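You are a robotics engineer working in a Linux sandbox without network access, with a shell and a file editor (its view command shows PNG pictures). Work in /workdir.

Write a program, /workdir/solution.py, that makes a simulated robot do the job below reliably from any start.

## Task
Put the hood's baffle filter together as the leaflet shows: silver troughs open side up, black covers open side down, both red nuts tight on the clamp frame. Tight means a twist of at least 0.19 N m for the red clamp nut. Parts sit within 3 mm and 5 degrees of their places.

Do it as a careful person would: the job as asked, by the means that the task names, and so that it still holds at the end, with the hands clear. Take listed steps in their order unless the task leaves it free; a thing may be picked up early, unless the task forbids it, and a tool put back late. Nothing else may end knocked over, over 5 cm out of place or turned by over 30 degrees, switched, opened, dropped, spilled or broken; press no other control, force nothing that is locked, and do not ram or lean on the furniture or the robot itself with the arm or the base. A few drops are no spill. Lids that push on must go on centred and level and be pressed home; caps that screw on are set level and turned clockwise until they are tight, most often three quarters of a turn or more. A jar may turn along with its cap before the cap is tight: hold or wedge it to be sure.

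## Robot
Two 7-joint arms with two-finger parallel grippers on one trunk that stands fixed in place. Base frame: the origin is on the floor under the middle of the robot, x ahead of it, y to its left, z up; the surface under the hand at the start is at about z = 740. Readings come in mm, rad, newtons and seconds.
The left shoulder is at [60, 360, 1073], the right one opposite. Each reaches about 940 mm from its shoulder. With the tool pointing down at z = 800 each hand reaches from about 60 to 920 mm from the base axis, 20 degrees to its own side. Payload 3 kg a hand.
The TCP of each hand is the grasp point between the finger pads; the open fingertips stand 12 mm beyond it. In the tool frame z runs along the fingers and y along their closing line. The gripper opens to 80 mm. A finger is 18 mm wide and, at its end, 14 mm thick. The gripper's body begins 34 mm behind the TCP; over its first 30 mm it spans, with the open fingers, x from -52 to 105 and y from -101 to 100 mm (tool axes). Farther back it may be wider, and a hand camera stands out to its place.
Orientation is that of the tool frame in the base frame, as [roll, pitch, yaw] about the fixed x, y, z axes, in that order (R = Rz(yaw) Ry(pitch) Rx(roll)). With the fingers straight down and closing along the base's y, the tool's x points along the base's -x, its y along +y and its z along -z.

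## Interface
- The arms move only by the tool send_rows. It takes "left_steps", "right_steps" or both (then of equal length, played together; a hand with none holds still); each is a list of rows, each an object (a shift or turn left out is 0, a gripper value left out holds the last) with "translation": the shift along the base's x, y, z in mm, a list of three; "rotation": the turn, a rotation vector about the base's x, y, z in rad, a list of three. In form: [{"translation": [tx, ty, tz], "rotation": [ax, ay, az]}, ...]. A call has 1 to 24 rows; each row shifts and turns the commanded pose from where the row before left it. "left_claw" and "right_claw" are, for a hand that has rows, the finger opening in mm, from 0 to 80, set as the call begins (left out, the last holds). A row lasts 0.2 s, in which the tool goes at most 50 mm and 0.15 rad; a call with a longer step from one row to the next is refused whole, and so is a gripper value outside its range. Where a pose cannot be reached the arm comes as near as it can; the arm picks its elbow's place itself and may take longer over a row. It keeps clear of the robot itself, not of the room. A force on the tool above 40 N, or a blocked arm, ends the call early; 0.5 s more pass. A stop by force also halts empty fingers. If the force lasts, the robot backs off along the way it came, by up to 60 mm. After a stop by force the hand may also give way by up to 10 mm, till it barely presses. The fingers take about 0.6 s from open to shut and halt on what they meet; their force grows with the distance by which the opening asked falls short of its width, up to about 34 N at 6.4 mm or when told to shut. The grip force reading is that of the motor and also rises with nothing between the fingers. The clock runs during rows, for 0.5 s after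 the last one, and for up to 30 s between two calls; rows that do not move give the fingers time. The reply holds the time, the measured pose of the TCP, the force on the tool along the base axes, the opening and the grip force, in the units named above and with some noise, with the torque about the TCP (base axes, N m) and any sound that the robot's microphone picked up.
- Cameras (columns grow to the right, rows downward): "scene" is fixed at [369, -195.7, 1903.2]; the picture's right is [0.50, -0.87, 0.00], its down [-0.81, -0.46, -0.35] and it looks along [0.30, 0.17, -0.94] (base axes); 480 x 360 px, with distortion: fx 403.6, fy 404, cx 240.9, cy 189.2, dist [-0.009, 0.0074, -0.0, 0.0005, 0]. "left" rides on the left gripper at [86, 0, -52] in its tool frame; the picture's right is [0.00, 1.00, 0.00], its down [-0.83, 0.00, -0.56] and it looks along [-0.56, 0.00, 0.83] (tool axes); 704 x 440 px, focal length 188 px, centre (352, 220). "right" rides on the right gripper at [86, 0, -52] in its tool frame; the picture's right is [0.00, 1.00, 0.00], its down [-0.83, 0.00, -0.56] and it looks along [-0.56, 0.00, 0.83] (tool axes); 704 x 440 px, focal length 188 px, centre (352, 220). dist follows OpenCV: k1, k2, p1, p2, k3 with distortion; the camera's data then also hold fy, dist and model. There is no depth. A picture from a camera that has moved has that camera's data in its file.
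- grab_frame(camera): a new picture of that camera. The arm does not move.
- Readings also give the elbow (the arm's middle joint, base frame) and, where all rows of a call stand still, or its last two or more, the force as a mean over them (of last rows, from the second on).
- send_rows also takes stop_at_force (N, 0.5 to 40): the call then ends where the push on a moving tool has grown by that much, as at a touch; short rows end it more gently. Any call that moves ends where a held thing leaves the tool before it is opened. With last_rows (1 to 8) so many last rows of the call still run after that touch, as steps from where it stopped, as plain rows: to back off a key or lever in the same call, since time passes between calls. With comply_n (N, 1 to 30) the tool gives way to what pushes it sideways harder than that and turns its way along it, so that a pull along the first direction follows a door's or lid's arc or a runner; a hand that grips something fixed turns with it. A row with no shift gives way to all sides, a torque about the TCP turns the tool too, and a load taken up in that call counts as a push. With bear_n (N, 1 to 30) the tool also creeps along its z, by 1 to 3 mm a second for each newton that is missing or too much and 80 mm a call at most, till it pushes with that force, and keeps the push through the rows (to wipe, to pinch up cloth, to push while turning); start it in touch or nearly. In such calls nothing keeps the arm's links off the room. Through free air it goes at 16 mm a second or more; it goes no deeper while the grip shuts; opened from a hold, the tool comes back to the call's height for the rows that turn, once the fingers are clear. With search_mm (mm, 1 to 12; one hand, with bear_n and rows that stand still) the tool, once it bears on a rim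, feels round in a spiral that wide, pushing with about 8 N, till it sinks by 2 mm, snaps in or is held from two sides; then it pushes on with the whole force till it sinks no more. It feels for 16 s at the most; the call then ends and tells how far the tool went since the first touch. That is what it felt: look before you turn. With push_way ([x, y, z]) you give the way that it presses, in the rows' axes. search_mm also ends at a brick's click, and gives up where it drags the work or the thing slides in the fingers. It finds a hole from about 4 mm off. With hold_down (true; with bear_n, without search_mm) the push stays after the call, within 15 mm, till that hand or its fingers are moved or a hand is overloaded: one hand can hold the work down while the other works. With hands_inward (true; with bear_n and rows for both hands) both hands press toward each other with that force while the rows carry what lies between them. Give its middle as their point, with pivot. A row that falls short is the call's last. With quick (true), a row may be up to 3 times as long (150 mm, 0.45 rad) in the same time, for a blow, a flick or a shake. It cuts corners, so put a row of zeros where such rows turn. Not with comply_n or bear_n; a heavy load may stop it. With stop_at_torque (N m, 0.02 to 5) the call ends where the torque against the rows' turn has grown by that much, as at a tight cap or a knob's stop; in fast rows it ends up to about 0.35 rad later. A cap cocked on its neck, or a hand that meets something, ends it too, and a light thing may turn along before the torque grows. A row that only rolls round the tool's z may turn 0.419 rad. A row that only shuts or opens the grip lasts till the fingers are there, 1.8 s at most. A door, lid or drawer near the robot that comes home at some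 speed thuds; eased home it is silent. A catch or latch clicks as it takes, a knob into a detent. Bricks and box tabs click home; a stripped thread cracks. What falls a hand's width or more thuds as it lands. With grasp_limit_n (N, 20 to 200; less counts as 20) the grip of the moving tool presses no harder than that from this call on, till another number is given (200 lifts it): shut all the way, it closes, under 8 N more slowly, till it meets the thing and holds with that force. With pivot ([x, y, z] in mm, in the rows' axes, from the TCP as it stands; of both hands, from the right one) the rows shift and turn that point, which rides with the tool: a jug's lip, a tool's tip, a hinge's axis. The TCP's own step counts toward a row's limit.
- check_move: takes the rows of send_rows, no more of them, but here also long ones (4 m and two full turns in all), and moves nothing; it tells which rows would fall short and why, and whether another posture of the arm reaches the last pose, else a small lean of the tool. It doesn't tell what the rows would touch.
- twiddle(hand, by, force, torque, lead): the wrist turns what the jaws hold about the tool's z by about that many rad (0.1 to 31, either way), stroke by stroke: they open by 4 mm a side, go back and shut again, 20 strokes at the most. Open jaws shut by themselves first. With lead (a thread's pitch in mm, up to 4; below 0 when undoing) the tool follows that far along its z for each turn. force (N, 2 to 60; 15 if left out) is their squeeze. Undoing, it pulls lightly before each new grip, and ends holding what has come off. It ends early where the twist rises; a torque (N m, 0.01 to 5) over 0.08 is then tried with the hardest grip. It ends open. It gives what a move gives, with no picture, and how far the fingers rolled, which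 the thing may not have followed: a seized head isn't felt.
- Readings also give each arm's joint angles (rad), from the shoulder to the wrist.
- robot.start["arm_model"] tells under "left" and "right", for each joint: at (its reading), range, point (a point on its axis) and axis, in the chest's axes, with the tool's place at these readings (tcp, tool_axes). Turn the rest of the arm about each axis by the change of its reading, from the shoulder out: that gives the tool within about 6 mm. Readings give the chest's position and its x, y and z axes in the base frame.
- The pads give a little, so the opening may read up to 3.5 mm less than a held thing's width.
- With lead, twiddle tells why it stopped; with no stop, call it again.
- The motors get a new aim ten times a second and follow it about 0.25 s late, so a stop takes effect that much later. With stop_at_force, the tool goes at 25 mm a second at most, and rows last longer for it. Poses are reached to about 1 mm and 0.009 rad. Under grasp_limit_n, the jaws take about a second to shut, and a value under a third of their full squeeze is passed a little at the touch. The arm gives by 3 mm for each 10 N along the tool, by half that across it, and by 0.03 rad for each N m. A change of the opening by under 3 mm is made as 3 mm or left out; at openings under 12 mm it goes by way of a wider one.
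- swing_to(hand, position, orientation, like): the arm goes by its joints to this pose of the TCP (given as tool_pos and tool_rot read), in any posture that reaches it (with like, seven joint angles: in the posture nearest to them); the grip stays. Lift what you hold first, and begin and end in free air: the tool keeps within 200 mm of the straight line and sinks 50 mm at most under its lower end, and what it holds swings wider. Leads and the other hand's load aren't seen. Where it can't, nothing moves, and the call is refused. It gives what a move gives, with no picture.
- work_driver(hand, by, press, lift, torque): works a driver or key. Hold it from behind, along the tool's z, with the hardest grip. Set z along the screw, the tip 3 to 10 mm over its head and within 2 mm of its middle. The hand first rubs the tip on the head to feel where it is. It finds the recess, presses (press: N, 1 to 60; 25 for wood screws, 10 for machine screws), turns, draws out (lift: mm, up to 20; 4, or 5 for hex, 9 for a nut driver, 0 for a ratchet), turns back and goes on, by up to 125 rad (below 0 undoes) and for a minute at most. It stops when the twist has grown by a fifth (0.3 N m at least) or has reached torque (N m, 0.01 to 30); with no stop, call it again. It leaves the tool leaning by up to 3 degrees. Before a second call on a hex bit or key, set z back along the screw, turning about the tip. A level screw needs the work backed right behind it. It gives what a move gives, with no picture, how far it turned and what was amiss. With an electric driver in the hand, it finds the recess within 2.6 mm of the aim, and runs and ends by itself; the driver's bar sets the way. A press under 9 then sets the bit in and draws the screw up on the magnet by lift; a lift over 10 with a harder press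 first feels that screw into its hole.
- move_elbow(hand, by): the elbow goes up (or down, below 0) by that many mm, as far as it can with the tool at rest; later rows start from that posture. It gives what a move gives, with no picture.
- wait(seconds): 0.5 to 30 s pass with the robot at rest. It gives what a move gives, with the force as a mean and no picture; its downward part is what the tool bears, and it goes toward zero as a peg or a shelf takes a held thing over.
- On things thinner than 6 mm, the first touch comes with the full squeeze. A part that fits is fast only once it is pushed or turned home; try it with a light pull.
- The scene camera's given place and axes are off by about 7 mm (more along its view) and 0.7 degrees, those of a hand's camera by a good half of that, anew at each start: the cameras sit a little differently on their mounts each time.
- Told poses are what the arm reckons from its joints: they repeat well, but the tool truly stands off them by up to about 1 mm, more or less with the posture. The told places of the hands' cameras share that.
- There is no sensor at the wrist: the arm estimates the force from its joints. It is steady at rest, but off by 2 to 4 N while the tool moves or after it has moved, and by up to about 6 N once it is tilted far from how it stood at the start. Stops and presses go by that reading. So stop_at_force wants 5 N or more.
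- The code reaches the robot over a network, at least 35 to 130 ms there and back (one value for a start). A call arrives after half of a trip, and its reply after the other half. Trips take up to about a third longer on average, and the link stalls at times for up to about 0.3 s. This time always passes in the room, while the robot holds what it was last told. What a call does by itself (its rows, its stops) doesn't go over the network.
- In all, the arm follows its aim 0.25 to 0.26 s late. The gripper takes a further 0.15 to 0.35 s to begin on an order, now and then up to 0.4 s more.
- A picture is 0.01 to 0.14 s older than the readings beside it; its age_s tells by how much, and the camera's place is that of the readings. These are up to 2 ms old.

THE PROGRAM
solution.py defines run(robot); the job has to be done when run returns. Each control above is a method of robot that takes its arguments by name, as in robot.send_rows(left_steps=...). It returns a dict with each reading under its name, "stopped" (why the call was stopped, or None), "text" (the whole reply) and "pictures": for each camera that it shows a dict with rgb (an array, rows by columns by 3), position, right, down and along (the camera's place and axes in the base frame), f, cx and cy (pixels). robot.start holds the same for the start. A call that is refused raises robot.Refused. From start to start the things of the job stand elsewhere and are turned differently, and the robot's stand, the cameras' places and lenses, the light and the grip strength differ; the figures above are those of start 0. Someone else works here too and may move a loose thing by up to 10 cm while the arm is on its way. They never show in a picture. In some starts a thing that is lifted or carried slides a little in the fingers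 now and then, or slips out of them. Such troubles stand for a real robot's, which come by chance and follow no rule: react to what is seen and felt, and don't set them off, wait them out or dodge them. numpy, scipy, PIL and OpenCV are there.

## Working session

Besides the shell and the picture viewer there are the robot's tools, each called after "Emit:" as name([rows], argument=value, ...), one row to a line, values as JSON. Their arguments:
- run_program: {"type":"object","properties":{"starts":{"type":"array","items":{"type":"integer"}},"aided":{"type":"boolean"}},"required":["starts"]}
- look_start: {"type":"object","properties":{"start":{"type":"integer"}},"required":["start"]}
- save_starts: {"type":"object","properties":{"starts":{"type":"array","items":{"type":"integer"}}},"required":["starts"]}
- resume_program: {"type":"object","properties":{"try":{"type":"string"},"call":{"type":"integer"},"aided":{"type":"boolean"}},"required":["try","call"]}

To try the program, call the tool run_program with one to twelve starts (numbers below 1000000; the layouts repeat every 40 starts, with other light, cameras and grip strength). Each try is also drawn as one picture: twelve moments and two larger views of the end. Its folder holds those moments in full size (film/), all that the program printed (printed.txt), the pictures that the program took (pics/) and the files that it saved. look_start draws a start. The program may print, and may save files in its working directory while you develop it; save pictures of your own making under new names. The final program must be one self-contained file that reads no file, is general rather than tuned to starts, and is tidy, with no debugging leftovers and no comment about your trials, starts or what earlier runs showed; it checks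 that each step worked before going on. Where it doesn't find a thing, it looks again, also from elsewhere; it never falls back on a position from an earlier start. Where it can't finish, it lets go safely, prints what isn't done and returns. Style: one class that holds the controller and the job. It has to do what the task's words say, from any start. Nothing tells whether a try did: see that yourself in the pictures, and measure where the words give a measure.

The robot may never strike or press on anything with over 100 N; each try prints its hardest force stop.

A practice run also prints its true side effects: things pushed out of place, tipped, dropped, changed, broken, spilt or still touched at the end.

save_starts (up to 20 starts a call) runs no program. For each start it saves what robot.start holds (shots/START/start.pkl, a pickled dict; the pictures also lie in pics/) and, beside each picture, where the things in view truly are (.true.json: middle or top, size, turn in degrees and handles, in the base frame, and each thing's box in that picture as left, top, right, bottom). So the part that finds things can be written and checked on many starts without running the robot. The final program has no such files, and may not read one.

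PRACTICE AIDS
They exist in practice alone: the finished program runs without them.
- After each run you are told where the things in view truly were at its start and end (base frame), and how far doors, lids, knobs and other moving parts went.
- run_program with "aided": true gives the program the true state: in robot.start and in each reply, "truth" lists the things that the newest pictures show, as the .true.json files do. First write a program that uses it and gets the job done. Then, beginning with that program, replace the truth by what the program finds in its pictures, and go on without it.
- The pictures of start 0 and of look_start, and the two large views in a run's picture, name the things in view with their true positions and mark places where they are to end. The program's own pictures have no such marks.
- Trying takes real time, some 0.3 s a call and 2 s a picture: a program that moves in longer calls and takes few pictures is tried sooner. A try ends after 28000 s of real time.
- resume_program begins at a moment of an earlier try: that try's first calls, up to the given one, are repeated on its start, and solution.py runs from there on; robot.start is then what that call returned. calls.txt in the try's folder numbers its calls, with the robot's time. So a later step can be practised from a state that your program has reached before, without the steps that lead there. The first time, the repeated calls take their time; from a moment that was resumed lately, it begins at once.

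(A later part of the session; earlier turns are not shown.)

```bash
cd /workdir; ls; wc -l core.py; cat build.sh; sed -n 1,420p core.py
```

```text
a.py
b.py
base.py
base2.py
build.sh
cal.pkl
core.py
core_022.py
core_024.py
dbg.py
dev_tail.py
e1.py
ed.py
fc.py
inframe.py
lg.py
m1.py
m2.py
meas.py
off.py
ortho.py
ov.py
pics
plantest.py
pt.sh
pt_a.txt
pt_b.txt
rooms.pkl
rooms.py
runs
seg.py
shots
solution.py
start0
summ.py
t1.py
t2.py
t3.py
t3.sh
t4.py
t5.py
ta.txt
tb.txt
topv.py
tr.py
tw.py
v
vis.py
vt.py
1400 core.py
#!/bin/bash
# build.sh [state.pkl]   env: DROP (dict), MAXDROP, LIMIT
cd /workdir; (cat core.py; echo "LIMIT_=${LIMIT:-6}"; echo "DROP=${DROP:-dict()}"; echo "MAXDROP=${MAXDROP:-6}"; cat dev_tail.py) > solution.py
python - "$1" <<'P' >> solution.py
import sys
print('RESUME =',repr(open(sys.argv[1],'rb').read()) if sys.argv[1] else None)
P
python -c "import solution" && echo built
"""Puts the hood's baffle filter together: four troughs, three covers, the clamp frame and two nuts.

Lengths are in mm and poses are 4x4 matrices in the base frame. A part's own axes have their origin
in the middle of its underside, and x along its length.
"""
import itertools
from collections import Counter
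from types import SimpleNamespace

import cv2
import numpy as np
from scipy.optimize import least_squares
from scipy.spatial.transform import Rotation


def pose(x=0.0, y=0.0, z=0.0, yaw=0.0, pitch=0.0, roll=0.0):
    """The matrix of a place and turn; arrays give a stack of them."""
    x, y, z, yaw, pitch, roll = np.broadcast_arrays(x, y, z, yaw, pitch, roll)
    T = np.zeros(x.shape + (4, 4))
    angles = np.stack([roll, pitch, yaw], -1).reshape(-1, 3)
    T[..., :3, :3] = Rotation.from_euler('xyz', angles).as_matrix().reshape(x.shape + (3, 3))
    T[..., 3] = np.stack([x, y, z, np.ones(x.shape)], -1)
    return T


def unpack(T):
    """The six numbers that pose() takes."""
    return np.r_[T[:3, 3], Rotation.from_matrix(T[:3, :3]).as_euler('xyz')[::-1]]


def nudge(d):
    """A small step [x, y, z, about x, about y, about z] as a pose; turns count in mm at 100 mm."""
    return pose(d[0], d[1], d[2], d[5] / 100, d[4] / 100, d[3] / 100)


def inv(T):
    return np.linalg.inv(T)


def raised(T, by):
    return pose(z=by) @ T


def carry(T, points):
    """The points as a pose, or each of a stack of poses, places them."""
    return points @ np.swapaxes(T[..., :3, :3], -1, -2) + T[..., None, :3, 3]


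def heading(T):
    return np.arctan2(T[1, 0], T[0, 0])


def level(T, z):
    """The pose laid level at that height."""
    return pose(T[0, 3], T[1, 3], z, heading(T))


def wrap(angle, period=2 * np.pi):
    return (angle + period / 2) % period - period / 2


def longest_run(flags):
    """First and last index of the longest run of true flags."""
    steps = np.diff(np.r_[0, flags, 0].astype(int))
    first, after = np.flatnonzero(steps > 0), np.flatnonzero(steps < 0)
    k = (after - first).argmax()
    return [first[k], after[k] - 1]


def mirrored(*boxes):
    """Boxes (x0, x1, y0, y1, z0, z1) with their mirror images in x and y, as pairs of corners."""
    found = {(*sorted((sx * b[0], sx * b[1])), *sorted((sy * b[2], sy * b[3])), b[4], b[5])
             for b in boxes for sx in (1, -1) for sy in (1, -1)}
    return np.array(sorted(found), float).reshape(-1, 3, 2).transpose(0, 2, 1)


def corners(box):
    return np.array(list(itertools.product(*box.T)))


def box_edges(boxes):
    return [(a, b) for box in boxes for a, b in itertools.combinations(corners(box), 2) if (a != b).sum() == 1]


def wire(boxes, spacing):
    """Points along the edges of the boxes."""
    return np.vstack([np.linspace(a, b, 2 + int(np.linalg.norm(b - a) / spacing)) for a, b in box_edges(boxes)])


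def box_distance(boxes, points):
    """Each point's distance to the nearest box; below zero inside one."""
    out = np.maximum(boxes[:, 0] - points[:, None], points[:, None] - boxes[:, 1])
    return (np.linalg.norm(np.maximum(out, 0), axis=2) + np.minimum(out.max(2), 0)).min(1)


def shape(boxes, edges=None, rings=()):
    """A solid made of boxes, with points along its sharp edges and the edges' directions there."""
    points, ways = [], []
    for a, b in box_edges(boxes) if edges is None else edges:
        length = np.linalg.norm(b - a)
        n, way = int(length / (1.5 if length < 41 else 3)), (b - a) / length
        line = a + np.outer(np.arange(n) + 0.5, b - a) / max(n, 1)
        if edges is None:
            beside = 0.1 * np.array([s for s in itertools.product((-1, 1), repeat=3) if s @ way > 0]) * (1 - way)
            line = line[(sum(1 * (box_distance(boxes, line + s) < 0) for s in beside) % 2 == 1) & (n > 2)]
        points += list(line)
        ways += [way] * len(line)
    for x, z, radius in rings:
        for a in np.linspace(0, 2 * np.pi, int(radius * 6), endpoint=False):
            points.append([x + radius * np.cos(a), radius * np.sin(a), z])
            ways.append([-np.sin(a), np.cos(a), 0])
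    points, first = np.unique(np.round(points, 2), axis=0, return_index=True)
    size = boxes[:, 1].max(0)
    return SimpleNamespace(boxes=boxes, points=points, ways=np.array(ways)[first], size=size,
                           hull=mirrored((-size[0], size[0], -size[1], size[1], 0, size[2])))


def finger_boxes(opening):
    o = opening / 2
    return mirrored((-9, 9, o, o + 14, -8, 12), (-10, 10, o + 2, o + 20, -18, -8), (-11, 11, o + 8, o + 26, -36, -18))


TABLE = 740.0
STUD = 111.0
SHAPES = {
    'frame': shape(mirrored((102, 120, -100, 100, 0, 24.5), (-102, 102, 94, 100, 0, 24.5), (-102, 102, 64, 94, 0, 3.5),
                            (-16.2, 16.2, 81, 94, 0, 21.2), (37.8, 70.2, 81, 94, 0, 21.2),
                            (-6, 6, 66.5, 81, 0, 13), (48, 60, 66.5, 81, 0, 13), (109, 113, -2, 2, 24.5, 40))),
    'trough': shape(mirrored((-80, 80, -18, 18, 0, 1.5), (-80, 80, 18.5, 19.9, 2, 14)),
                    mirrored((-80, 80, 20, 20, 14, 14), (-80, 80, 18.5, 18.5, 14, 14), (-80, 80, 19.9, 19.9, 2, 2),
                             (80, 80, -17, 17, 1.5, 1.5), (80, 80, -17, 17, 0, 0), (80, 80, 20, 20, 3, 14))),
    'cover': shape(mirrored((-93, 93, -18, 18, 12.5, 14), (-93, 93, 18.5, 19.7, 0, 12)),
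                   mirrored((-93, 93, 19.7, 19.7, 12.2, 12.2), (-93, 93, 19.8, 19.8, 0, 0),
                            (93, 93, -17, 17, 14, 14), (93, 93, 19.8, 19.8, 0, 11))),
    'clamp': shape(mirrored((100, 120, -100, 100, 0.6, 3), (-100, 100, 82, 100, 0.6, 3), (-100, 100, -8, 8, 0.6, 3),
                            (-39, 39, -6, 6, 20, 31.5)), rings=[(-STUD, 3, 4), (STUD, 3, 4)]),
    'nut': shape(mirrored((-11.2, 11.2, -4, 4, 5, 15), (-4, 4, -11.2, 11.2, 5, 15), (-8.4, 8.4, -8.4, 8.4, 5, 15)),
                 [], rings=[(0, 15, 12), (0, 15, 2.75), (0, 5, 12)]),
}
SHAPES['inside'] = shape(SHAPES['trough'].boxes,
                         mirrored((-80, 80, 19.5, 19.5, 14.1, 14.1), (-80, 80, 17.7, 17.7, 2, 2), (-80, 80, 19.9, 19.9, 2, 2),
                                  (80, 80, -17, 17, 1.5, 1.5), (80, 80, 20, 20, 3, 14)))

# The places in the frame's axes, in the leaflet's order, and how far aside of them there is room for the fingers.
SEATS = ([('trough', pose(x, 0, 4, np.pi / 2), side) for x, side in ((-81, -19), (-27, -19), (27, -19), (81, 19))]
         + [('cover', pose(x, 0, 11, np.pi / 2), 0) for x in (-54, 54, 0)]
         + [('clamp', pose(0, 0, 25), 0)] + [('nut', pose(x, 0, 28), 0) for x in (-STUD, STUD)])

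# How each kind is held: the tool's turns, its shifts back and aside, how far the fingertips reach
# below the top, and the openings to come with, to expect and to let go with. Hover and checks are
# heights of the part's underside over the table on its way in; drop is the most it may fall in its guides.
HALVES = (0, np.pi)
HOLDS = {
    'trough': SimpleNamespace(turns=HALVES, backs=(10, 25, 40), sides=(-19.25, 19.25), top=14, middle=3.3, depths=(9.5, 6.5),
                              wide=18, width=2.4, release=12, hover=28, checks=(18,), drop=9,
                              spots=list(itertools.product((0, -35, 35, -68, 68), (0, -7, 7), [1.5]))),
    'cover': SimpleNamespace(turns=HALVES, backs=(14, 28, 42), sides=(0,), top=14, middle=14.2, depths=(10, 6.5),
                             wide=54, width=39.5, release=47, hover=28, checks=(), drop=9,
                             spots=list(itertools.product((0, -40, 40, -78, 78), (0, -12, 12), [14]))),
    'clamp': SimpleNamespace(turns=HALVES, backs=(12, 22), sides=(0,), top=32, middle=32.4, depths=(14,),
                             wide=34, width=12, release=30, hover=44, checks=(36,), drop=2,
                             spots=list(itertools.product((0, -110, 110), (-91, 91), [3]))),
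    'nut': SimpleNamespace(turns=np.arange(16) * np.pi / 8, backs=(0,), sides=(0,), top=15, depths=(12.5,),
                           wide=37, width=25, release=37, hover=45, checks=(), drop=9, spots=[(0, 0, 15)]),
    'frame': SimpleNamespace(turns=(-np.pi / 2, np.pi / 2), backs=(35, 70, -35), sides=(-STUD, STUD), top=24.5, depths=(6, 3.9),
                             wide=32, width=19, release=32),
}

DOWN = np.diag([-1.0, 1.0, -1.0, 1.0])
SIDE = {'left': 1, 'right': -1}
SHOULDER = {hand: np.array([60.0, 360.0 * side, 1073.0]) for hand, side in SIDE.items()}
PARK = {'left': pose(540, 370, 1230) @ DOWN, 'right': pose(540, -450, 1230) @ DOWN}
GRIPPER = wire(mirrored((-52, 52, -101, 101, -110, -34), (-60, 60, -60, 60, -290, -110)), 25)
GRIPPER = np.vstack([GRIPPER, wire([np.array([[0, -30, -100], [108, 30, -34]])], 20)])
PALM = np.array([[-52, -101, -64], [17, 101, -34.5]])
LOOK_HEIGHT = 860.0
STRETCHED = 711.0

# How far a fit may move a pose, as for nudge().
FLAT = [5, 5, 0.01, 0.01, 0.01, 5]
FREE = [3, 3, 3, 10, 3, 3]

# The map of the table from above.
CELL = 3.0
MAP_X = np.arange(160.0, 1300.0, CELL)
MAP_Y = np.arange(-800.0, 900.0, CELL)


class Job:
    def __init__(self, robot):
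        self.robot = robot
        self.state = dict(robot.start)
        self.aim = {hand: self.tool(hand) for hand in SIDE}
        self.mount = {hand: np.eye(4) for hand in SIDE}
        self.mat_green = {}
        self.mat = self.leaflet = self.frame = self.held = self.active = None
        self.parts = []
        self.tried = Counter()
        self.dice = np.random.default_rng(0)

    # ------------------------------------------------------------------ the job

    def run(self):
        try:
            self.calibrate()
            for _ in range(60):
                seat = self.next_seat()
                if seat is None:
                    break
                self.fill(seat)
        except (RuntimeError, self.robot.Refused) as trouble:
            print('Stopped:', trouble)
        try:
            self.let_go()
            self.use(None)
        except (RuntimeError, self.robot.Refused) as trouble:
            print('Could not clear the hands:', trouble)
        missing = [kind for seat, (kind, *_) in enumerate(SEATS) if not self.seated(seat)]
        print('Not done: ' + ', '.join(missing) if missing else 'The baffle filter is together and both nuts are tight.')

    def seated(self, seat):
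        return next((part for part in self.parts if part.seat == seat), None)

    def next_seat(self):
        return next((seat for seat in range(len(SEATS)) if not self.seated(seat)), None)

    @staticmethod
    def on_mat(part):
        return abs(part.T[2, 3] - TABLE) < 0.1

    def loose(self, kind):
        return [part for part in self.parts if part.kind == kind and part.seat is None]

    def fill(self, seat):
        """Takes one step towards filling the seat: makes room, brings a part nearer, or sets one in."""
        kind = SEATS[seat][0]
        if not self.loose(kind):
            self.survey()
            if not self.loose(kind):
                raise RuntimeError('cannot find the next ' + kind)
        plan = self.frame_plan(seat)
        if plan:
            return self.shift_frame(plan)
        for part in self.loose(kind):
            if self.stud_under(part):
                return self.drive(part)
        parts = [part for part in self.loose(kind) if not self.on_mat(part)][:1] or self.loose(kind)
        plan = self.direct_plan(seat, parts)
        if plan:
            if self.pick(plan):
                self.set_in(plan, seat)
            return
        plan = self.relay_plan(seat, parts)
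        if plan:
            if self.pick(plan):
                self.set_down(plan.goal)
            return
        self.drag(self.drag_plan(parts))

    def calibrate(self):
        """Finds the things, and how each hand's camera sits on its mount."""
        self.survey()
        for hand in SIDE:
            for attempt in range(3):
                views = self.look_around(hand, self.frame.T, np.array([-1.3, 0, 1.3]) + 0.15 * attempt)
                frame, share = self.fit_mount(views, self.frame.T)
                if share > 0.5:
                    self.move_frame(frame)
                    break
                self.mount[hand] = np.eye(4)
                self.survey()
            else:
                raise RuntimeError('cannot make out the frame with the %s camera' % hand)
        self.survey()

    def survey(self):
        """Looks over the whole mat from three poses of each hand and notes what lies where."""
        self.use(None)
        views = []
        for x, y, yaw in ((680, 240, 1.2), (690, 330, -1.2), (450, 300, 0.0)):
            self.glide({hand: pose(x, side * y, 1040, side * yaw) @ DOWN for hand, side in SIDE.items()}, claw=20)
            for hand in SIDE:
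                self.unwind(hand)
                views.append(self.look(hand))
        self.glide(PARK)
        self.read_map(self.top_map(views))

    def look_around(self, hand, T, turns):
        """Views of a place with the hand turned by these angles from straight out."""
        self.use(hand)
        views = []
        for turn in turns:
            self.travel(hand, self.vantage(hand, T, turn), claw=80)
            views.append(self.look(hand))
        return views

    def pick(self, plan):
        """Grips the part and lifts it. False if it is not where it was or is not held."""
        hand, part = plan.hand, plan.part
        if not self.take_hold(plan):
            return False
        self.held = SimpleNamespace(hand=hand, part=part, T=inv(self.tool(hand) @ plan.skew) @ part.T, origin=part.T, lost=False)
        self.lift()
        if self.holding() and self.find_held(self.look(hand), first=True):
            return True
        self.recover()
        return False

    def lift(self):
        """Raises the held part straight up to where it clears all others."""
        hand, part = self.held.hand, self.held.part
        lowest = carry(part.T, corners(SHAPES[part.kind].hull[0]))[:, 2].min()
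        self.glide({hand: raised(self.aim[hand], max(0, self.tallest() + 12 - lowest))}, step=15)

    def take_hold(self, plan):
        """Shuts the fingers on the part where the plan says."""
        hand, hold = plan.hand, HOLDS[plan.part.kind]
        if not self.approach(plan, hold.wide):
            return False
        if not self.lower(hand, plan.part.T @ plan.grip):
            self.grip(hand, 0)
            if abs(self.opening(hand) - hold.width) < 1.4 + 0.03 * hold.width:
                return True
            self.grip(hand, hold.wide)
        self.rise(hand)
        return False

    def approach(self, plan, opening):
        """Comes to just over the part, looking at it from high and from low. False if plans must change."""
        hand, part = plan.hand, plan.part
        self.use(hand)
        for height in (100, 36):
            before = part.T
            if height == 100:
                self.travel(hand, raised(part.T @ plan.grip, height), claw=opening)
            else:
                self.glide({hand: raised(part.T @ plan.grip, height)})
            if not self.find(self.look(hand), part):
                if self.on_mat(part):
                    self.survey()
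                else:
                    self.locate(hand, part)
                return False
            if self.gap(part.kind, before, part.T) > 9:
                return False
        self.tried[plan.key] += 1
        return self.settle(hand, raised(part.T @ plan.grip, 20), 0.8)

    def set_in(self, plan, seat):
        """Brings the held part over its seat, lines it up by sight and lets it in."""
        hand, part, hold = plan.hand, plan.part, HOLDS[plan.part.kind]

        def wanted(height):
            return raised(self.frame.T @ plan.seat, height - plan.seat[2, 3]) @ inv(self.held.T)

        def off(height):
            return self.gap(part.kind, part.T, wanted(height) @ self.held.T, flat=True)

        def observe(span):
            view = self.look(hand)
            if self.holding():
                self.find_held(view)
            return self.holding() and self.find_frame([view], span)

        standoff = wanted(self.tallest() + 14 - TABLE) @ pose(30)
        self.travel(hand, standoff if self.can_go(hand, standoff) else standoff @ pose(-30))
        if not (self.holding() and observe(16)):
            return self.recover()
        for _ in range(3):
            last = self.release_height(part, self.frame.T @ plan.seat, inv(self.held.T))
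            if last is None or not self.can_go(hand, wanted(last), spare=-8):
                break
            self.glide({hand: wanted(self.tallest() + 14 - TABLE)}, step=25)
            self.glide({hand: wanted(hold.hover)}, step=15)
            for _ in range(5):
                self.settle(hand, wanted(hold.hover), 0.45)
                if not observe(3):
                    return self.recover()
                if off(hold.hover) < 0.6:
                    break
            if part.kind == 'nut':
                return self.start_nut(seat)
            for height in (*hold.checks, last):
                gripped = self.held.T
                stopped = self.lower(hand, wanted(height))
                if not self.holding():
                    return self.recover()
                self.find_held(self.look(hand))
                if self.gap(part.kind, gripped, self.held.T) > 1.8 or (stopped and part.T[2, 3] > TABLE + height + 1.5):
                    break
            else:
                self.held = None
                self.grip(hand, hold.release)
                part.T = self.frame.T @ plan.seat
                return self.press_home(part, seat) or self.locate(hand, part)
            self.glide({hand: raised(self.aim[hand], TABLE + hold.hover + 8 - part.T[2, 3])}, step=8)
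            if not observe(6):
                break
        self.recover()

    def press_home(self, part, seat):
        """Feels with the shut fingertips whether the part lies down in the seat, and rubs it in if it stands on an edge."""
        place = self.frame.T @ SEATS[seat][1]
        place = place @ pose(yaw=np.pi * (place[:3, 0] @ part.T[:3, 0] < 0))
        start = pose(*part.T[:2, 3], place[2, 3] + HOLDS[part.kind].middle + 12, heading(place))
        ways = [(hand, start @ pose(yaw=turn) @ pose(-20) @ DOWN) for hand in SIDE for turn in HALVES]
        hand, T = min(ways, key=lambda way: (not self.can_go(*way, reach=STRETCHED), way[0] != self.active,
                                             -way[1][:3, 0] @ self.aim[way[0]][:3, 0]))

        def high():
            return self.tool(hand)[2, 3] - T[2, 3]

        self.use(hand)
        self.travel(hand, raised(T, 50), claw=0)
        self.glide({hand: raised(T, 28)})
        if self.settle(hand, raised(T, 28), 1.2):
            if not self.lower(hand, raised(T, 13)):
                self.lower(hand, raised(T, 2), step=2)
                self.bear(hand, 6, rows=4)
            for shift in ((place - part.T)[:2, 3], *np.outer((3, -6, 3), place[:2, 1])):
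```

```bash
cd /workdir; sed -n 420,830p core.py
```

```text
            for shift in ((place - part.T)[:2, 3], *np.outer((3, -6, 3), place[:2, 1])):
                if 2.3 < high() < 15:
                    self.bear(hand, 6, rows=4, shift=shift / 4)
        part.seat = seat if abs(high()) < 2.3 else None
        self.rise(hand)
        if part.seat is not None:
            part.T = place
        return part.seat is not None

    def locate(self, hand, part, may_press=True):
        """Finds where a part that was lost or let go has come to rest."""
        views = self.look_around(hand, part.T, (-1.5, -0.8, 0, 0.8, 1.5))
        self.find_frame(views, 16)
        if self.find_fallen(views, part):
            seat = self.seat_near(part)
            if may_press and seat is not None and not self.press_home(part, seat):
                self.locate(hand, part, may_press=False)
            return
        count = len(self.parts)
        self.parts = [other for other in self.parts if other is not part]
        self.survey()
        if len(self.parts) < count:
            self.parts.append(part)
            for seat, (kind, place, _) in enumerate(SEATS):
                part.T = self.frame.T @ place
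                if may_press and kind == part.kind != 'nut' and not self.seated(seat) and self.press_home(part, seat):
                    return
            part.T = self.frame.T @ pose(*self.dice.uniform(-70, 70, 2), 25, self.dice.uniform(0, np.pi))

    def start_nut(self, seat):
        """Sets the held nut on its stud, gives it the first turn and goes on to drive it."""
        hand, nut = self.held.hand, self.held.part

        def sunk():
            return nut.T[2, 3] < TABLE + 37.5

        self.lower(hand, raised(self.frame.T @ SEATS[seat][1], 8) @ inv(self.held.T))
        if self.holding():
            self.bear(hand, 5, rows=5)
        if self.holding() and not sunk():
            self.bear(hand, 5, search_mm=4)
        if not (self.holding() and sunk()):
            return self.recover()
        self.roll(hand, self.roll_room(hand, 1), bear_n=5)
        self.held = None
        nut.T = raised(self.frame.T @ SEATS[seat][1], 5)
        self.drive(nut, hand)

    def stud_under(self, part):
        """The open seat on whose stud this nut sits, or None."""
        for seat, (kind, place, _) in enumerate(SEATS):
            T = inv(self.frame.T @ place) @ part.T
            if kind == part.kind == 'nut' and not self.seated(seat) and np.hypot(*T[:2, 3]) < 6 and -3 < T[2, 3] < 11 and T[2, 2] > 0.98:
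                return seat
        return None

    def drive(self, nut, hand=None):
        """Turns a nut on its stud clockwise, stroke by stroke, until it is tight. The hand, if given, is at the nut."""
        seat, hold = self.stud_under(nut), HOLDS['nut']
        if not hand:
            hand = min(self.seat_hands(seat, self.frame.T), key=lambda hand: hand != self.active)
            self.use(hand)
            self.travel(hand, self.over(hand, nut.T, LOOK_HEIGHT), claw=hold.release)
            self.glide({hand: self.over(hand, nut.T, TABLE + 70)})
        for _ in range(14):
            self.grip(hand, hold.release)
            if not self.find_on_stud(self.look(hand), nut):
                break
            self.roll(hand, self.roll_room(hand, -1))
            self.settle(hand, pose(*nut.T[:2, 3], TABLE + 45.5, heading(self.tool(hand) @ DOWN)) @ DOWN, 0.9)
            self.grip(hand, 0)
            if abs(self.opening(hand) - hold.width) > 2.5:
                break
            if self.tighten(hand, nut):
                nut.seat = seat
                break
        self.grip(hand, hold.wide)
        self.rise(hand)
        if nut.seat is None:
            self.locate(hand, nut)

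    def tighten(self, hand, nut):
        """One stroke on the gripped nut. True if it has come down on the clamp and resists hard enough."""
        room = self.roll_room(hand, 1)
        if nut.T[2, 3] > TABLE + 30:
            self.roll(hand, room)
            return False
        if not self.roll(hand, room, step=0.2, stop_at_torque=0.2) or self.roll_room(hand, 1) < 0.3:
            return False
        self.roll(hand, 0.6, step=0.1)
        gripped = self.state[hand + '_wrist_torque'][2]
        self.grip(hand, HOLDS['nut'].release)
        twist = gripped - self.state[hand + '_wrist_torque'][2]
        return twist > 0.22 and self.find_on_stud(self.look(hand), nut) and nut.T[2, 3] < TABLE + 29.5

    def set_down(self, goal):
        """Lays the held part on the mat."""
        hand, part = self.held.hand, self.held.part
        self.travel(hand, raised(goal, self.tallest() + 12 - TABLE) @ inv(self.held.T))
        if not self.holding():
            return self.recover()
        self.glide({hand: raised(goal, 10) @ inv(self.held.T)}, step=15)
        self.lower(hand, raised(goal, 0.5) @ inv(self.held.T))
        self.held, part.T = None, goal
        self.grip(hand, HOLDS[part.kind].wide)
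        self.rise(hand)

    def let_go(self):
        """Lays whatever is held on a free spot of the mat, or else back where it came from."""
        held = self.held
        if held and self.holding():
            self.lift()
            spots = self.spots(held.part, held.hand, inv(held.T), 30)
            self.set_down(next(spots, held.origin))
        self.held = None

    def recover(self):
        """After a slip or a miss: frees the hand and finds out anew where things lie."""
        held = self.held
        if self.holding():
            self.let_go()
            self.survey()
            for part in [part for part in self.parts if part.seat is not None and self.on_top(part)]:
                if not self.press_home(part, part.seat):
                    self.locate(held.hand, part)
        else:
            self.held = None
            self.locate(held.hand, held.part)

    def on_top(self, part):
        """Whether this seated part lies free, with nothing on it and no nut holding it."""
        later = [other for other in self.parts if other.kind != part.kind and (other.seat or 0) > part.seat]
        return part.kind != 'nut' and all(other.kind == 'cover' and np.linalg.norm((other.T - part.T)[:2, 3]) > 40 for other in later)

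    def shift_frame(self, plan):
        """Slides the frame by a rail to where the hands can work on it."""
        if self.take_hold(plan):
            self.glide({plan.hand: plan.goal @ inv(self.frame.T) @ self.aim[plan.hand]}, step=8)
            self.move_frame(plan.goal)
            self.grip(plan.hand, HOLDS['frame'].release)
            self.rise(plan.hand)
            self.survey()

    def drag(self, plan):
        """Presses the shut fingertips on a part that cannot be gripped and draws it to where it can."""
        hand = plan.hand
        if self.approach(plan, 0):
            self.lower(hand, raised(plan.part.T @ plan.grip, 1))
            self.bear(hand, 6, rows=3)
            n = int(np.linalg.norm(plan.shift) / 7) + 1
            self.bear(hand, 6, rows=n, shift=plan.shift / n)
            plan.part.T = pose(*plan.shift) @ plan.part.T
            self.rise(hand)

    # ------------------------------------------------------------------ planning

    def others(self, part):
        return [(other.kind, other.T) for other in [self.frame, *self.parts] if other is not part]

    def tallest(self):
        """The height of the highest thing that a carried part has to clear."""
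        return max(carry(T, corners(SHAPES[kind].hull[0]))[:, 2].max() for kind, T in self.others(self.held and self.held.part))

    def move_frame(self, T):
        for part in self.parts:
            if part.seat is not None:
                part.T = T @ inv(self.frame.T) @ part.T
        self.frame.T = T

    @staticmethod
    def gap(kind, A, B, flat=False):
        """How far a corner of the shape lies from itself between two poses, along the second one's axes."""
        if kind == 'nut':
            return abs(A - B)[:2 if flat else 3, 3].max()
        points = corners(SHAPES[kind].hull[0])
        return abs(carry(inv(B) @ A, points) - points)[:, :2 if flat else 3].max()

    @staticmethod
    def wrist(hand, T):
        """The way from the shoulder to the middle of the wrist at this pose of the tool."""
        line = T[:3, 3] - 207 * T[:3, 2] - SHOULDER[hand]
        out = line - (line @ T[:3, 2]) * T[:3, 2]
        return line - 88 * out / np.linalg.norm(out)

    @staticmethod
    def wrist_roll(hand, T):
        """About where the last joint stands at this pose of the tool."""
        x, y = T[:2, 3] - SHOULDER[hand][:2]
        return wrap(SIDE[hand] * (heading(T @ DOWN) - np.arctan2(y, x)) + 0.785) - 0.785

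    def room(self, points):
        """How far the points keep from the walls and from the leaning leaflet."""
        x, y, z = carry(inv(self.leaflet), points).T
        leaflet = np.max([0.9 * (0.47 * z - 96 - x), abs(y) - 210, z - 265], axis=0)
        return min(leaflet.min(), self.mat.left + 5 - points[:, 1].max(), self.mat.back - points[:, 0].max())

    def can_go(self, hand, T, spare=0.0, reach=698.0):
        """Whether the arm reaches this pose of the tool, with the hand clear of walls, leaflet and table."""
        stretch = np.linalg.norm(self.wrist(hand, T))
        if not (245 + spare < stretch < reach - spare and T[1, 3] * SIDE[hand] > -260 + spare):
            return False
        points = carry(T, GRIPPER)
        return (-3.2 + spare / 100 < self.wrist_roll(hand, T) < 1.7 - spare / 100
                and self.room(points) > 14 + spare and points[:, 2].min() > TABLE + 12 + spare)

    def clearance(self, points, part):
        """How far the points keep from all things but this part."""
        least = 99.0
        for kind, T in self.others(part):
            local = carry(inv(T), points)
            local = local[box_distance(SHAPES[kind].hull, local) < 30]
            if len(local):
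                least = min(least, box_distance(SHAPES[kind].boxes, local).min())
        return least

    def hand_fits(self, T, opening, part, margin):
        return (self.clearance(carry(T, wire(finger_boxes(opening), 2)), part) > margin
                and self.clearance(carry(T, GRIPPER), part) > 6)

    def hulls_apart(self, part, T):
        """How far the part at T keeps from the other things that are not fixed to it, seen from above."""
        own = SHAPES[part.kind].hull
        least = 99.0
        for other in [self.frame, *self.parts]:
            if other is not part and other.seat is None and np.linalg.norm(other.T[:2, 3] - T[:2, 3]) < 340:
                hull = SHAPES[other.kind].hull
                for A, B, a, b in ((T, other.T, own, hull), (other.T, T, hull, own)):
                    points = carry(inv(B) @ A, wire(a * [1, 1, 0], 12)) * [1, 1, 0] + [0, 0, 7]
                    least = min(least, box_distance(b, points).min())
        return least

    def lies_well(self, part, T, margin):
        """Whether the part would lie on the mat at T, apart from everything else."""
        points = carry(T, wire(SHAPES[part.kind].hull, 20))
        return (points[:, 0].min() > self.mat.near + 10 and points[:, 1].min() > self.mat.right
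                and self.room(points) > min(margin, 5) and self.hulls_apart(part, T) > margin)

    @staticmethod
    def grips(kind, tilts=(0, 8, 16, -10, -20, -30)):
        """The ways to hold this kind, easiest first, as (cost, turn, pose of the tool in the part's axes)."""
        hold, ways = HOLDS[kind], []
        for turn, back, side, depth, tilt in itertools.product(hold.turns, hold.backs, hold.sides, hold.depths, np.radians(tilts)):
            height = hold.top - depth + 12 * np.cos(tilt) + 9 * abs(np.sin(tilt))
            cost = abs(back - hold.backs[0]) / 15 + 12 * abs(tilt) + hold.depths[0] - depth
            ways.append((cost, turn, pose(yaw=turn) @ pose(-back, side, height, pitch=-tilt) @ DOWN))
        return sorted(ways, key=lambda way: way[0])

    def picks(self, parts, **how):
        """Every way in which a hand can grip one of the parts, best first.

        The hand may lean less than a part that lies askew; the jaws then square the part by the skew.
        """
        plans = []
        for part, hand in itertools.product(parts, SIDE):
            fallen = not self.on_mat(part)
            for (cost, turn, grip), share in itertools.product(self.grips(part.kind, **how), (0, 0.5, 1) if fallen else (0,)):
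                lean = np.arcsin((part.T @ grip)[2, 1])
                skew = pose(roll=-share * lean)
                T = part.T @ grip @ inv(skew)
                if abs(share * lean) < 0.5 and self.can_go(hand, T, reach=STRETCHED):
                    key = self.next_seat(), hand, grip.tobytes()
                    cost += (abs(self.wrist_roll(hand, T)) / 2 + (hand != self.active) + 3 * (not self.can_go(hand, T))
                             + np.linalg.norm(T[:2, 3] - self.frame.T[:2, 3]) / 300 + 15 * abs(share * lean) + self.tried[key])
                    plans.append(SimpleNamespace(hand=hand, part=part, turn=turn, grip=inv(part.T) @ T, skew=skew, key=key,
                                                 cost=cost, margin=0.5 if fallen else 2.5))
        for plan in sorted(plans, key=lambda plan: plan.cost):
            if self.hand_fits(plan.part.T @ plan.grip, HOLDS[plan.part.kind].wide, plan.part, plan.margin):
                yield plan

    def release_height(self, part, place, grip):
        """The lowest height of the part over its place at which the fingers can open, or None."""
        hold = HOLDS[part.kind]
        fingers = carry(place @ grip, wire(finger_boxes(hold.release), 2))
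        for lift in np.arange(0 if part.kind == 'clamp' else 2, hold.drop + 0.1, 0.5):
            if self.clearance(fingers + [0, 0, lift], part) > 1.3:
                return place[2, 3] + lift - TABLE
        return None

    def can_set(self, hand, kind, T, spare=0.0):
        """Whether the hand can work at this pose of the tool over a seat; over a nut it has to turn all round."""
        if kind == 'nut':
            return T[2, 2] < -0.999 and all(self.can_go(hand, self.over(hand, T, T[2, 3], SIDE[hand] * roll), spare)
                                            for roll in np.linspace(-2.9, 1.5, 9))
        return self.can_go(hand, T, spare)

    def seat_hands(self, seat, frame, spare=0.0):
        """The hands that could fill the seat with the frame at this pose."""
        kind, place, side = SEATS[seat]
        hold = HOLDS[kind]
        tools = [frame @ place @ pose(0, side, hold.top + 3, turn) @ pose(-hold.backs[0]) @ DOWN for turn in HALVES]
        return [hand for hand in SIDE if any(self.can_set(hand, kind, T, spare) for T in tools)]

    def direct_plan(self, seat, parts):
        """The best way to take one of the parts straight to the seat, or None."""
        kind, place, _ = SEATS[seat]
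        hands, best = self.seat_hands(seat, self.frame.T), None
        for plan in self.picks(parts, **({'tilts': (0,)} if kind == 'nut' else {})):
            if best and plan.cost > best.cost:
                break
            grip = plan.grip @ plan.skew
            for turn in HOLDS[kind].turns if plan.hand in hands else ():
                where = self.frame.T @ place @ pose(yaw=turn)
                cost = plan.cost + abs(self.wrist_roll(plan.hand, where @ grip)) / 2
                if ((not best or cost < best.cost) and self.can_set(plan.hand, kind, where @ grip)
                        and self.can_go(plan.hand, where @ grip) and self.release_height(plan.part, where, grip) is not None):
                    best = SimpleNamespace(**{**vars(plan), 'cost': cost, 'seat': place @ pose(yaw=turn)})
        return best

    def would_do(self, part, T, test):
        """The result of test() if the part lay at T."""
        real, part.T = part.T, T
        result = test()
        part.T = real
        return result

    def spots(self, part, hand, grip, spare):
        """Free places on the mat at which the hand can lay the part down with this grip, nearest first."""
        turns = np.radians((0,) if part.kind == 'nut' else (0, 45, -45, 90, -90))
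        places = itertools.product(range(400, 760, 40), range(-320, 321, 40), turns)
        for x, y, turn in sorted(places, key=lambda place: np.linalg.norm(place[:2] - part.T[:2, 3]) + 40 * abs(place[2])):
            T = pose(x, y, TABLE, heading(part.T) + turn)
            if self.can_go(hand, T @ grip, spare) and self.lies_well(part, T, 28):
                yield T

    def relay_plan(self, seat, parts):
        """A way to carry one of the parts to a free spot from which it can go straight to the seat, or None."""
        hands, tried = self.seat_hands(seat, self.frame.T), set()
        for plan in self.picks(parts):
            part = plan.part
            if (id(part), plan.hand, plan.turn) not in tried:
                tried.add((id(part), plan.hand, plan.turn))
                for plan.goal in self.spots(part, plan.hand, plan.grip @ plan.skew, 10):
                    if (any(self.can_go(hand, self.over(hand, plan.goal, TABLE + 20), 35) for hand in hands)
                            and self.would_do(part, plan.goal, lambda: self.direct_plan(seat, [part]))):
                        return plan
        return None

    def presses(self, part):
        """The best ways for the shut fingertips to press on the part, as (hand, pose of the tool in the part's axes)."""
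        ways, fingers = [], wire(finger_boxes(0), 3)
        for hand, (x, y, z), yaw, tilt in itertools.product(SIDE, HOLDS[part.kind].spots, np.arange(24) * np.pi / 12,
                                                            np.radians((0, 8, 15, -15, -25, -35))):
            grip = pose(x, y, z, yaw, -tilt) @ pose(9 * np.sign(tilt), 0, 12) @ DOWN
            T = part.T @ grip
            if self.can_go(hand, T, -12):
                ways.append((np.hypot(x, 2 * y) / 30 + 5 * abs(tilt) + abs(self.wrist_roll(hand, T)) / 2
                             + self.tried[self.next_seat(), hand, grip.tobytes()]
                             + 2 * sum(not self.can_go(hand, T, spare) for spare in (0, -4, -8)), hand, grip))
        ways = (way[1:] for way in sorted(ways, key=lambda way: way[0]))
        return list(itertools.islice(((hand, grip) for hand, grip in ways if self.hand_fits(part.T @ grip, 0, part, 3)
                                      and box_distance(SHAPES[part.kind].boxes, carry(grip, fingers)).min() > -0.1), 30))

    def drag_plan(self, parts):
        """Where to press on one of the parts and which way to draw it so that it can be gripped."""
        in_frame = self.hulls_apart(parts[0], parts[0].T) < 0 and not self.on_mat(parts[0]) and parts[0].T[2, 3] < TABLE + 22
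        shifts = [length * np.array([np.cos(way), np.sin(way)])
                  for length in ((12, 25) if in_frame else (45, 70, 100, 130, 160)) for way in np.arange(16) * np.pi / 8]
        options = [(part, self.presses(part)) for part in parts]
        for margin, (part, presses), shift in itertools.product((8, 0, -99), options, shifts):
            goal = pose(*shift) @ part.T
            fit = next((press for press in presses if self.can_go(press[0], goal @ press[1])), None)
            if (fit and all(self.lies_well(part, pose(*share * shift) @ part.T, margin) for share in (1, 0.7, 0.4))
                    and self.would_do(part, pose(*0.7 * shift) @ part.T, lambda: any(self.picks([part])))):
                hand, grip = fit
                return SimpleNamespace(hand=hand, part=part, grip=grip, shift=shift, key=(self.next_seat(), hand, grip.tobytes()))
        raise RuntimeError('cannot get at the next ' + parts[0].kind)

    def frame_plan(self, seat):
        """A grip on a rail and a short way for the frame that brings the open seats within reach, or None.

        While loose parts are in the way, this waits for as long as the next seat can be filled as it is.
        """
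        frame, seats = self.frame, range(seat, len(SEATS))
        if all(self.seat_hands(later, frame.T) for later in seats):
            return None
        urgent = not self.seat_hands(seat, frame.T)
        plans = list(self.picks([frame], tilts=(0,)))
        shifts = sorted(itertools.product(range(-150, 31, 15), range(-135, 136, 15)), key=np.linalg.norm)
        for needed, margin in [(seats, 12)] + [([seat], 12), ([seat], 3), ([seat], -99)] * urgent:
            for x, y in shifts:
                goal = pose(x, y) @ frame.T
                plan = next((plan for plan in plans if self.can_go(plan.hand, goal @ plan.grip)), None)
                if (plan and all(self.seat_hands(later, goal, 8) for later in needed[::-1])
                        and all(self.lies_well(frame, pose(x * share, y * share) @ frame.T, margin) for share in (1, 0.5))):
                    plan.goal = goal
                    return plan
        if urgent:
            raise RuntimeError('cannot bring the frame within reach')
        return None

    @staticmethod
    def over(hand, T, height, turn=0.0):
        """The pose of the hand pointing down over a place, turned by so much from straight out."""
        x, y = T[:2, 3] - SHOULDER[hand][:2]
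        return pose(*T[:2, 3], height, np.arctan2(y, x) + turn) @ DOWN

    def vantage(self, hand, T, turn):
        """A pose from which the hand looks down at a place, as near to it as the hand can turn freely."""
        way = np.array([560, 60 * SIDE[hand]]) - T[:2, 3]
        for share in np.linspace(0, 1, 26):
            near = pose(*share * way) @ T
            if all(self.can_go(hand, self.over(hand, near, LOOK_HEIGHT, angle), 10) for angle in (-1.5, -0.75, 0, 0.75, 1.5)):
                break
        return self.over(hand, near, LOOK_HEIGHT, turn)

    # ------------------------------------------------------------------ moving

    def call(self, control, **arguments):
        """Uses a control of the robot. Returns why it was stopped, or None."""
        reply = getattr(self.robot, control)(**arguments)
        self.state.update(reply)
```

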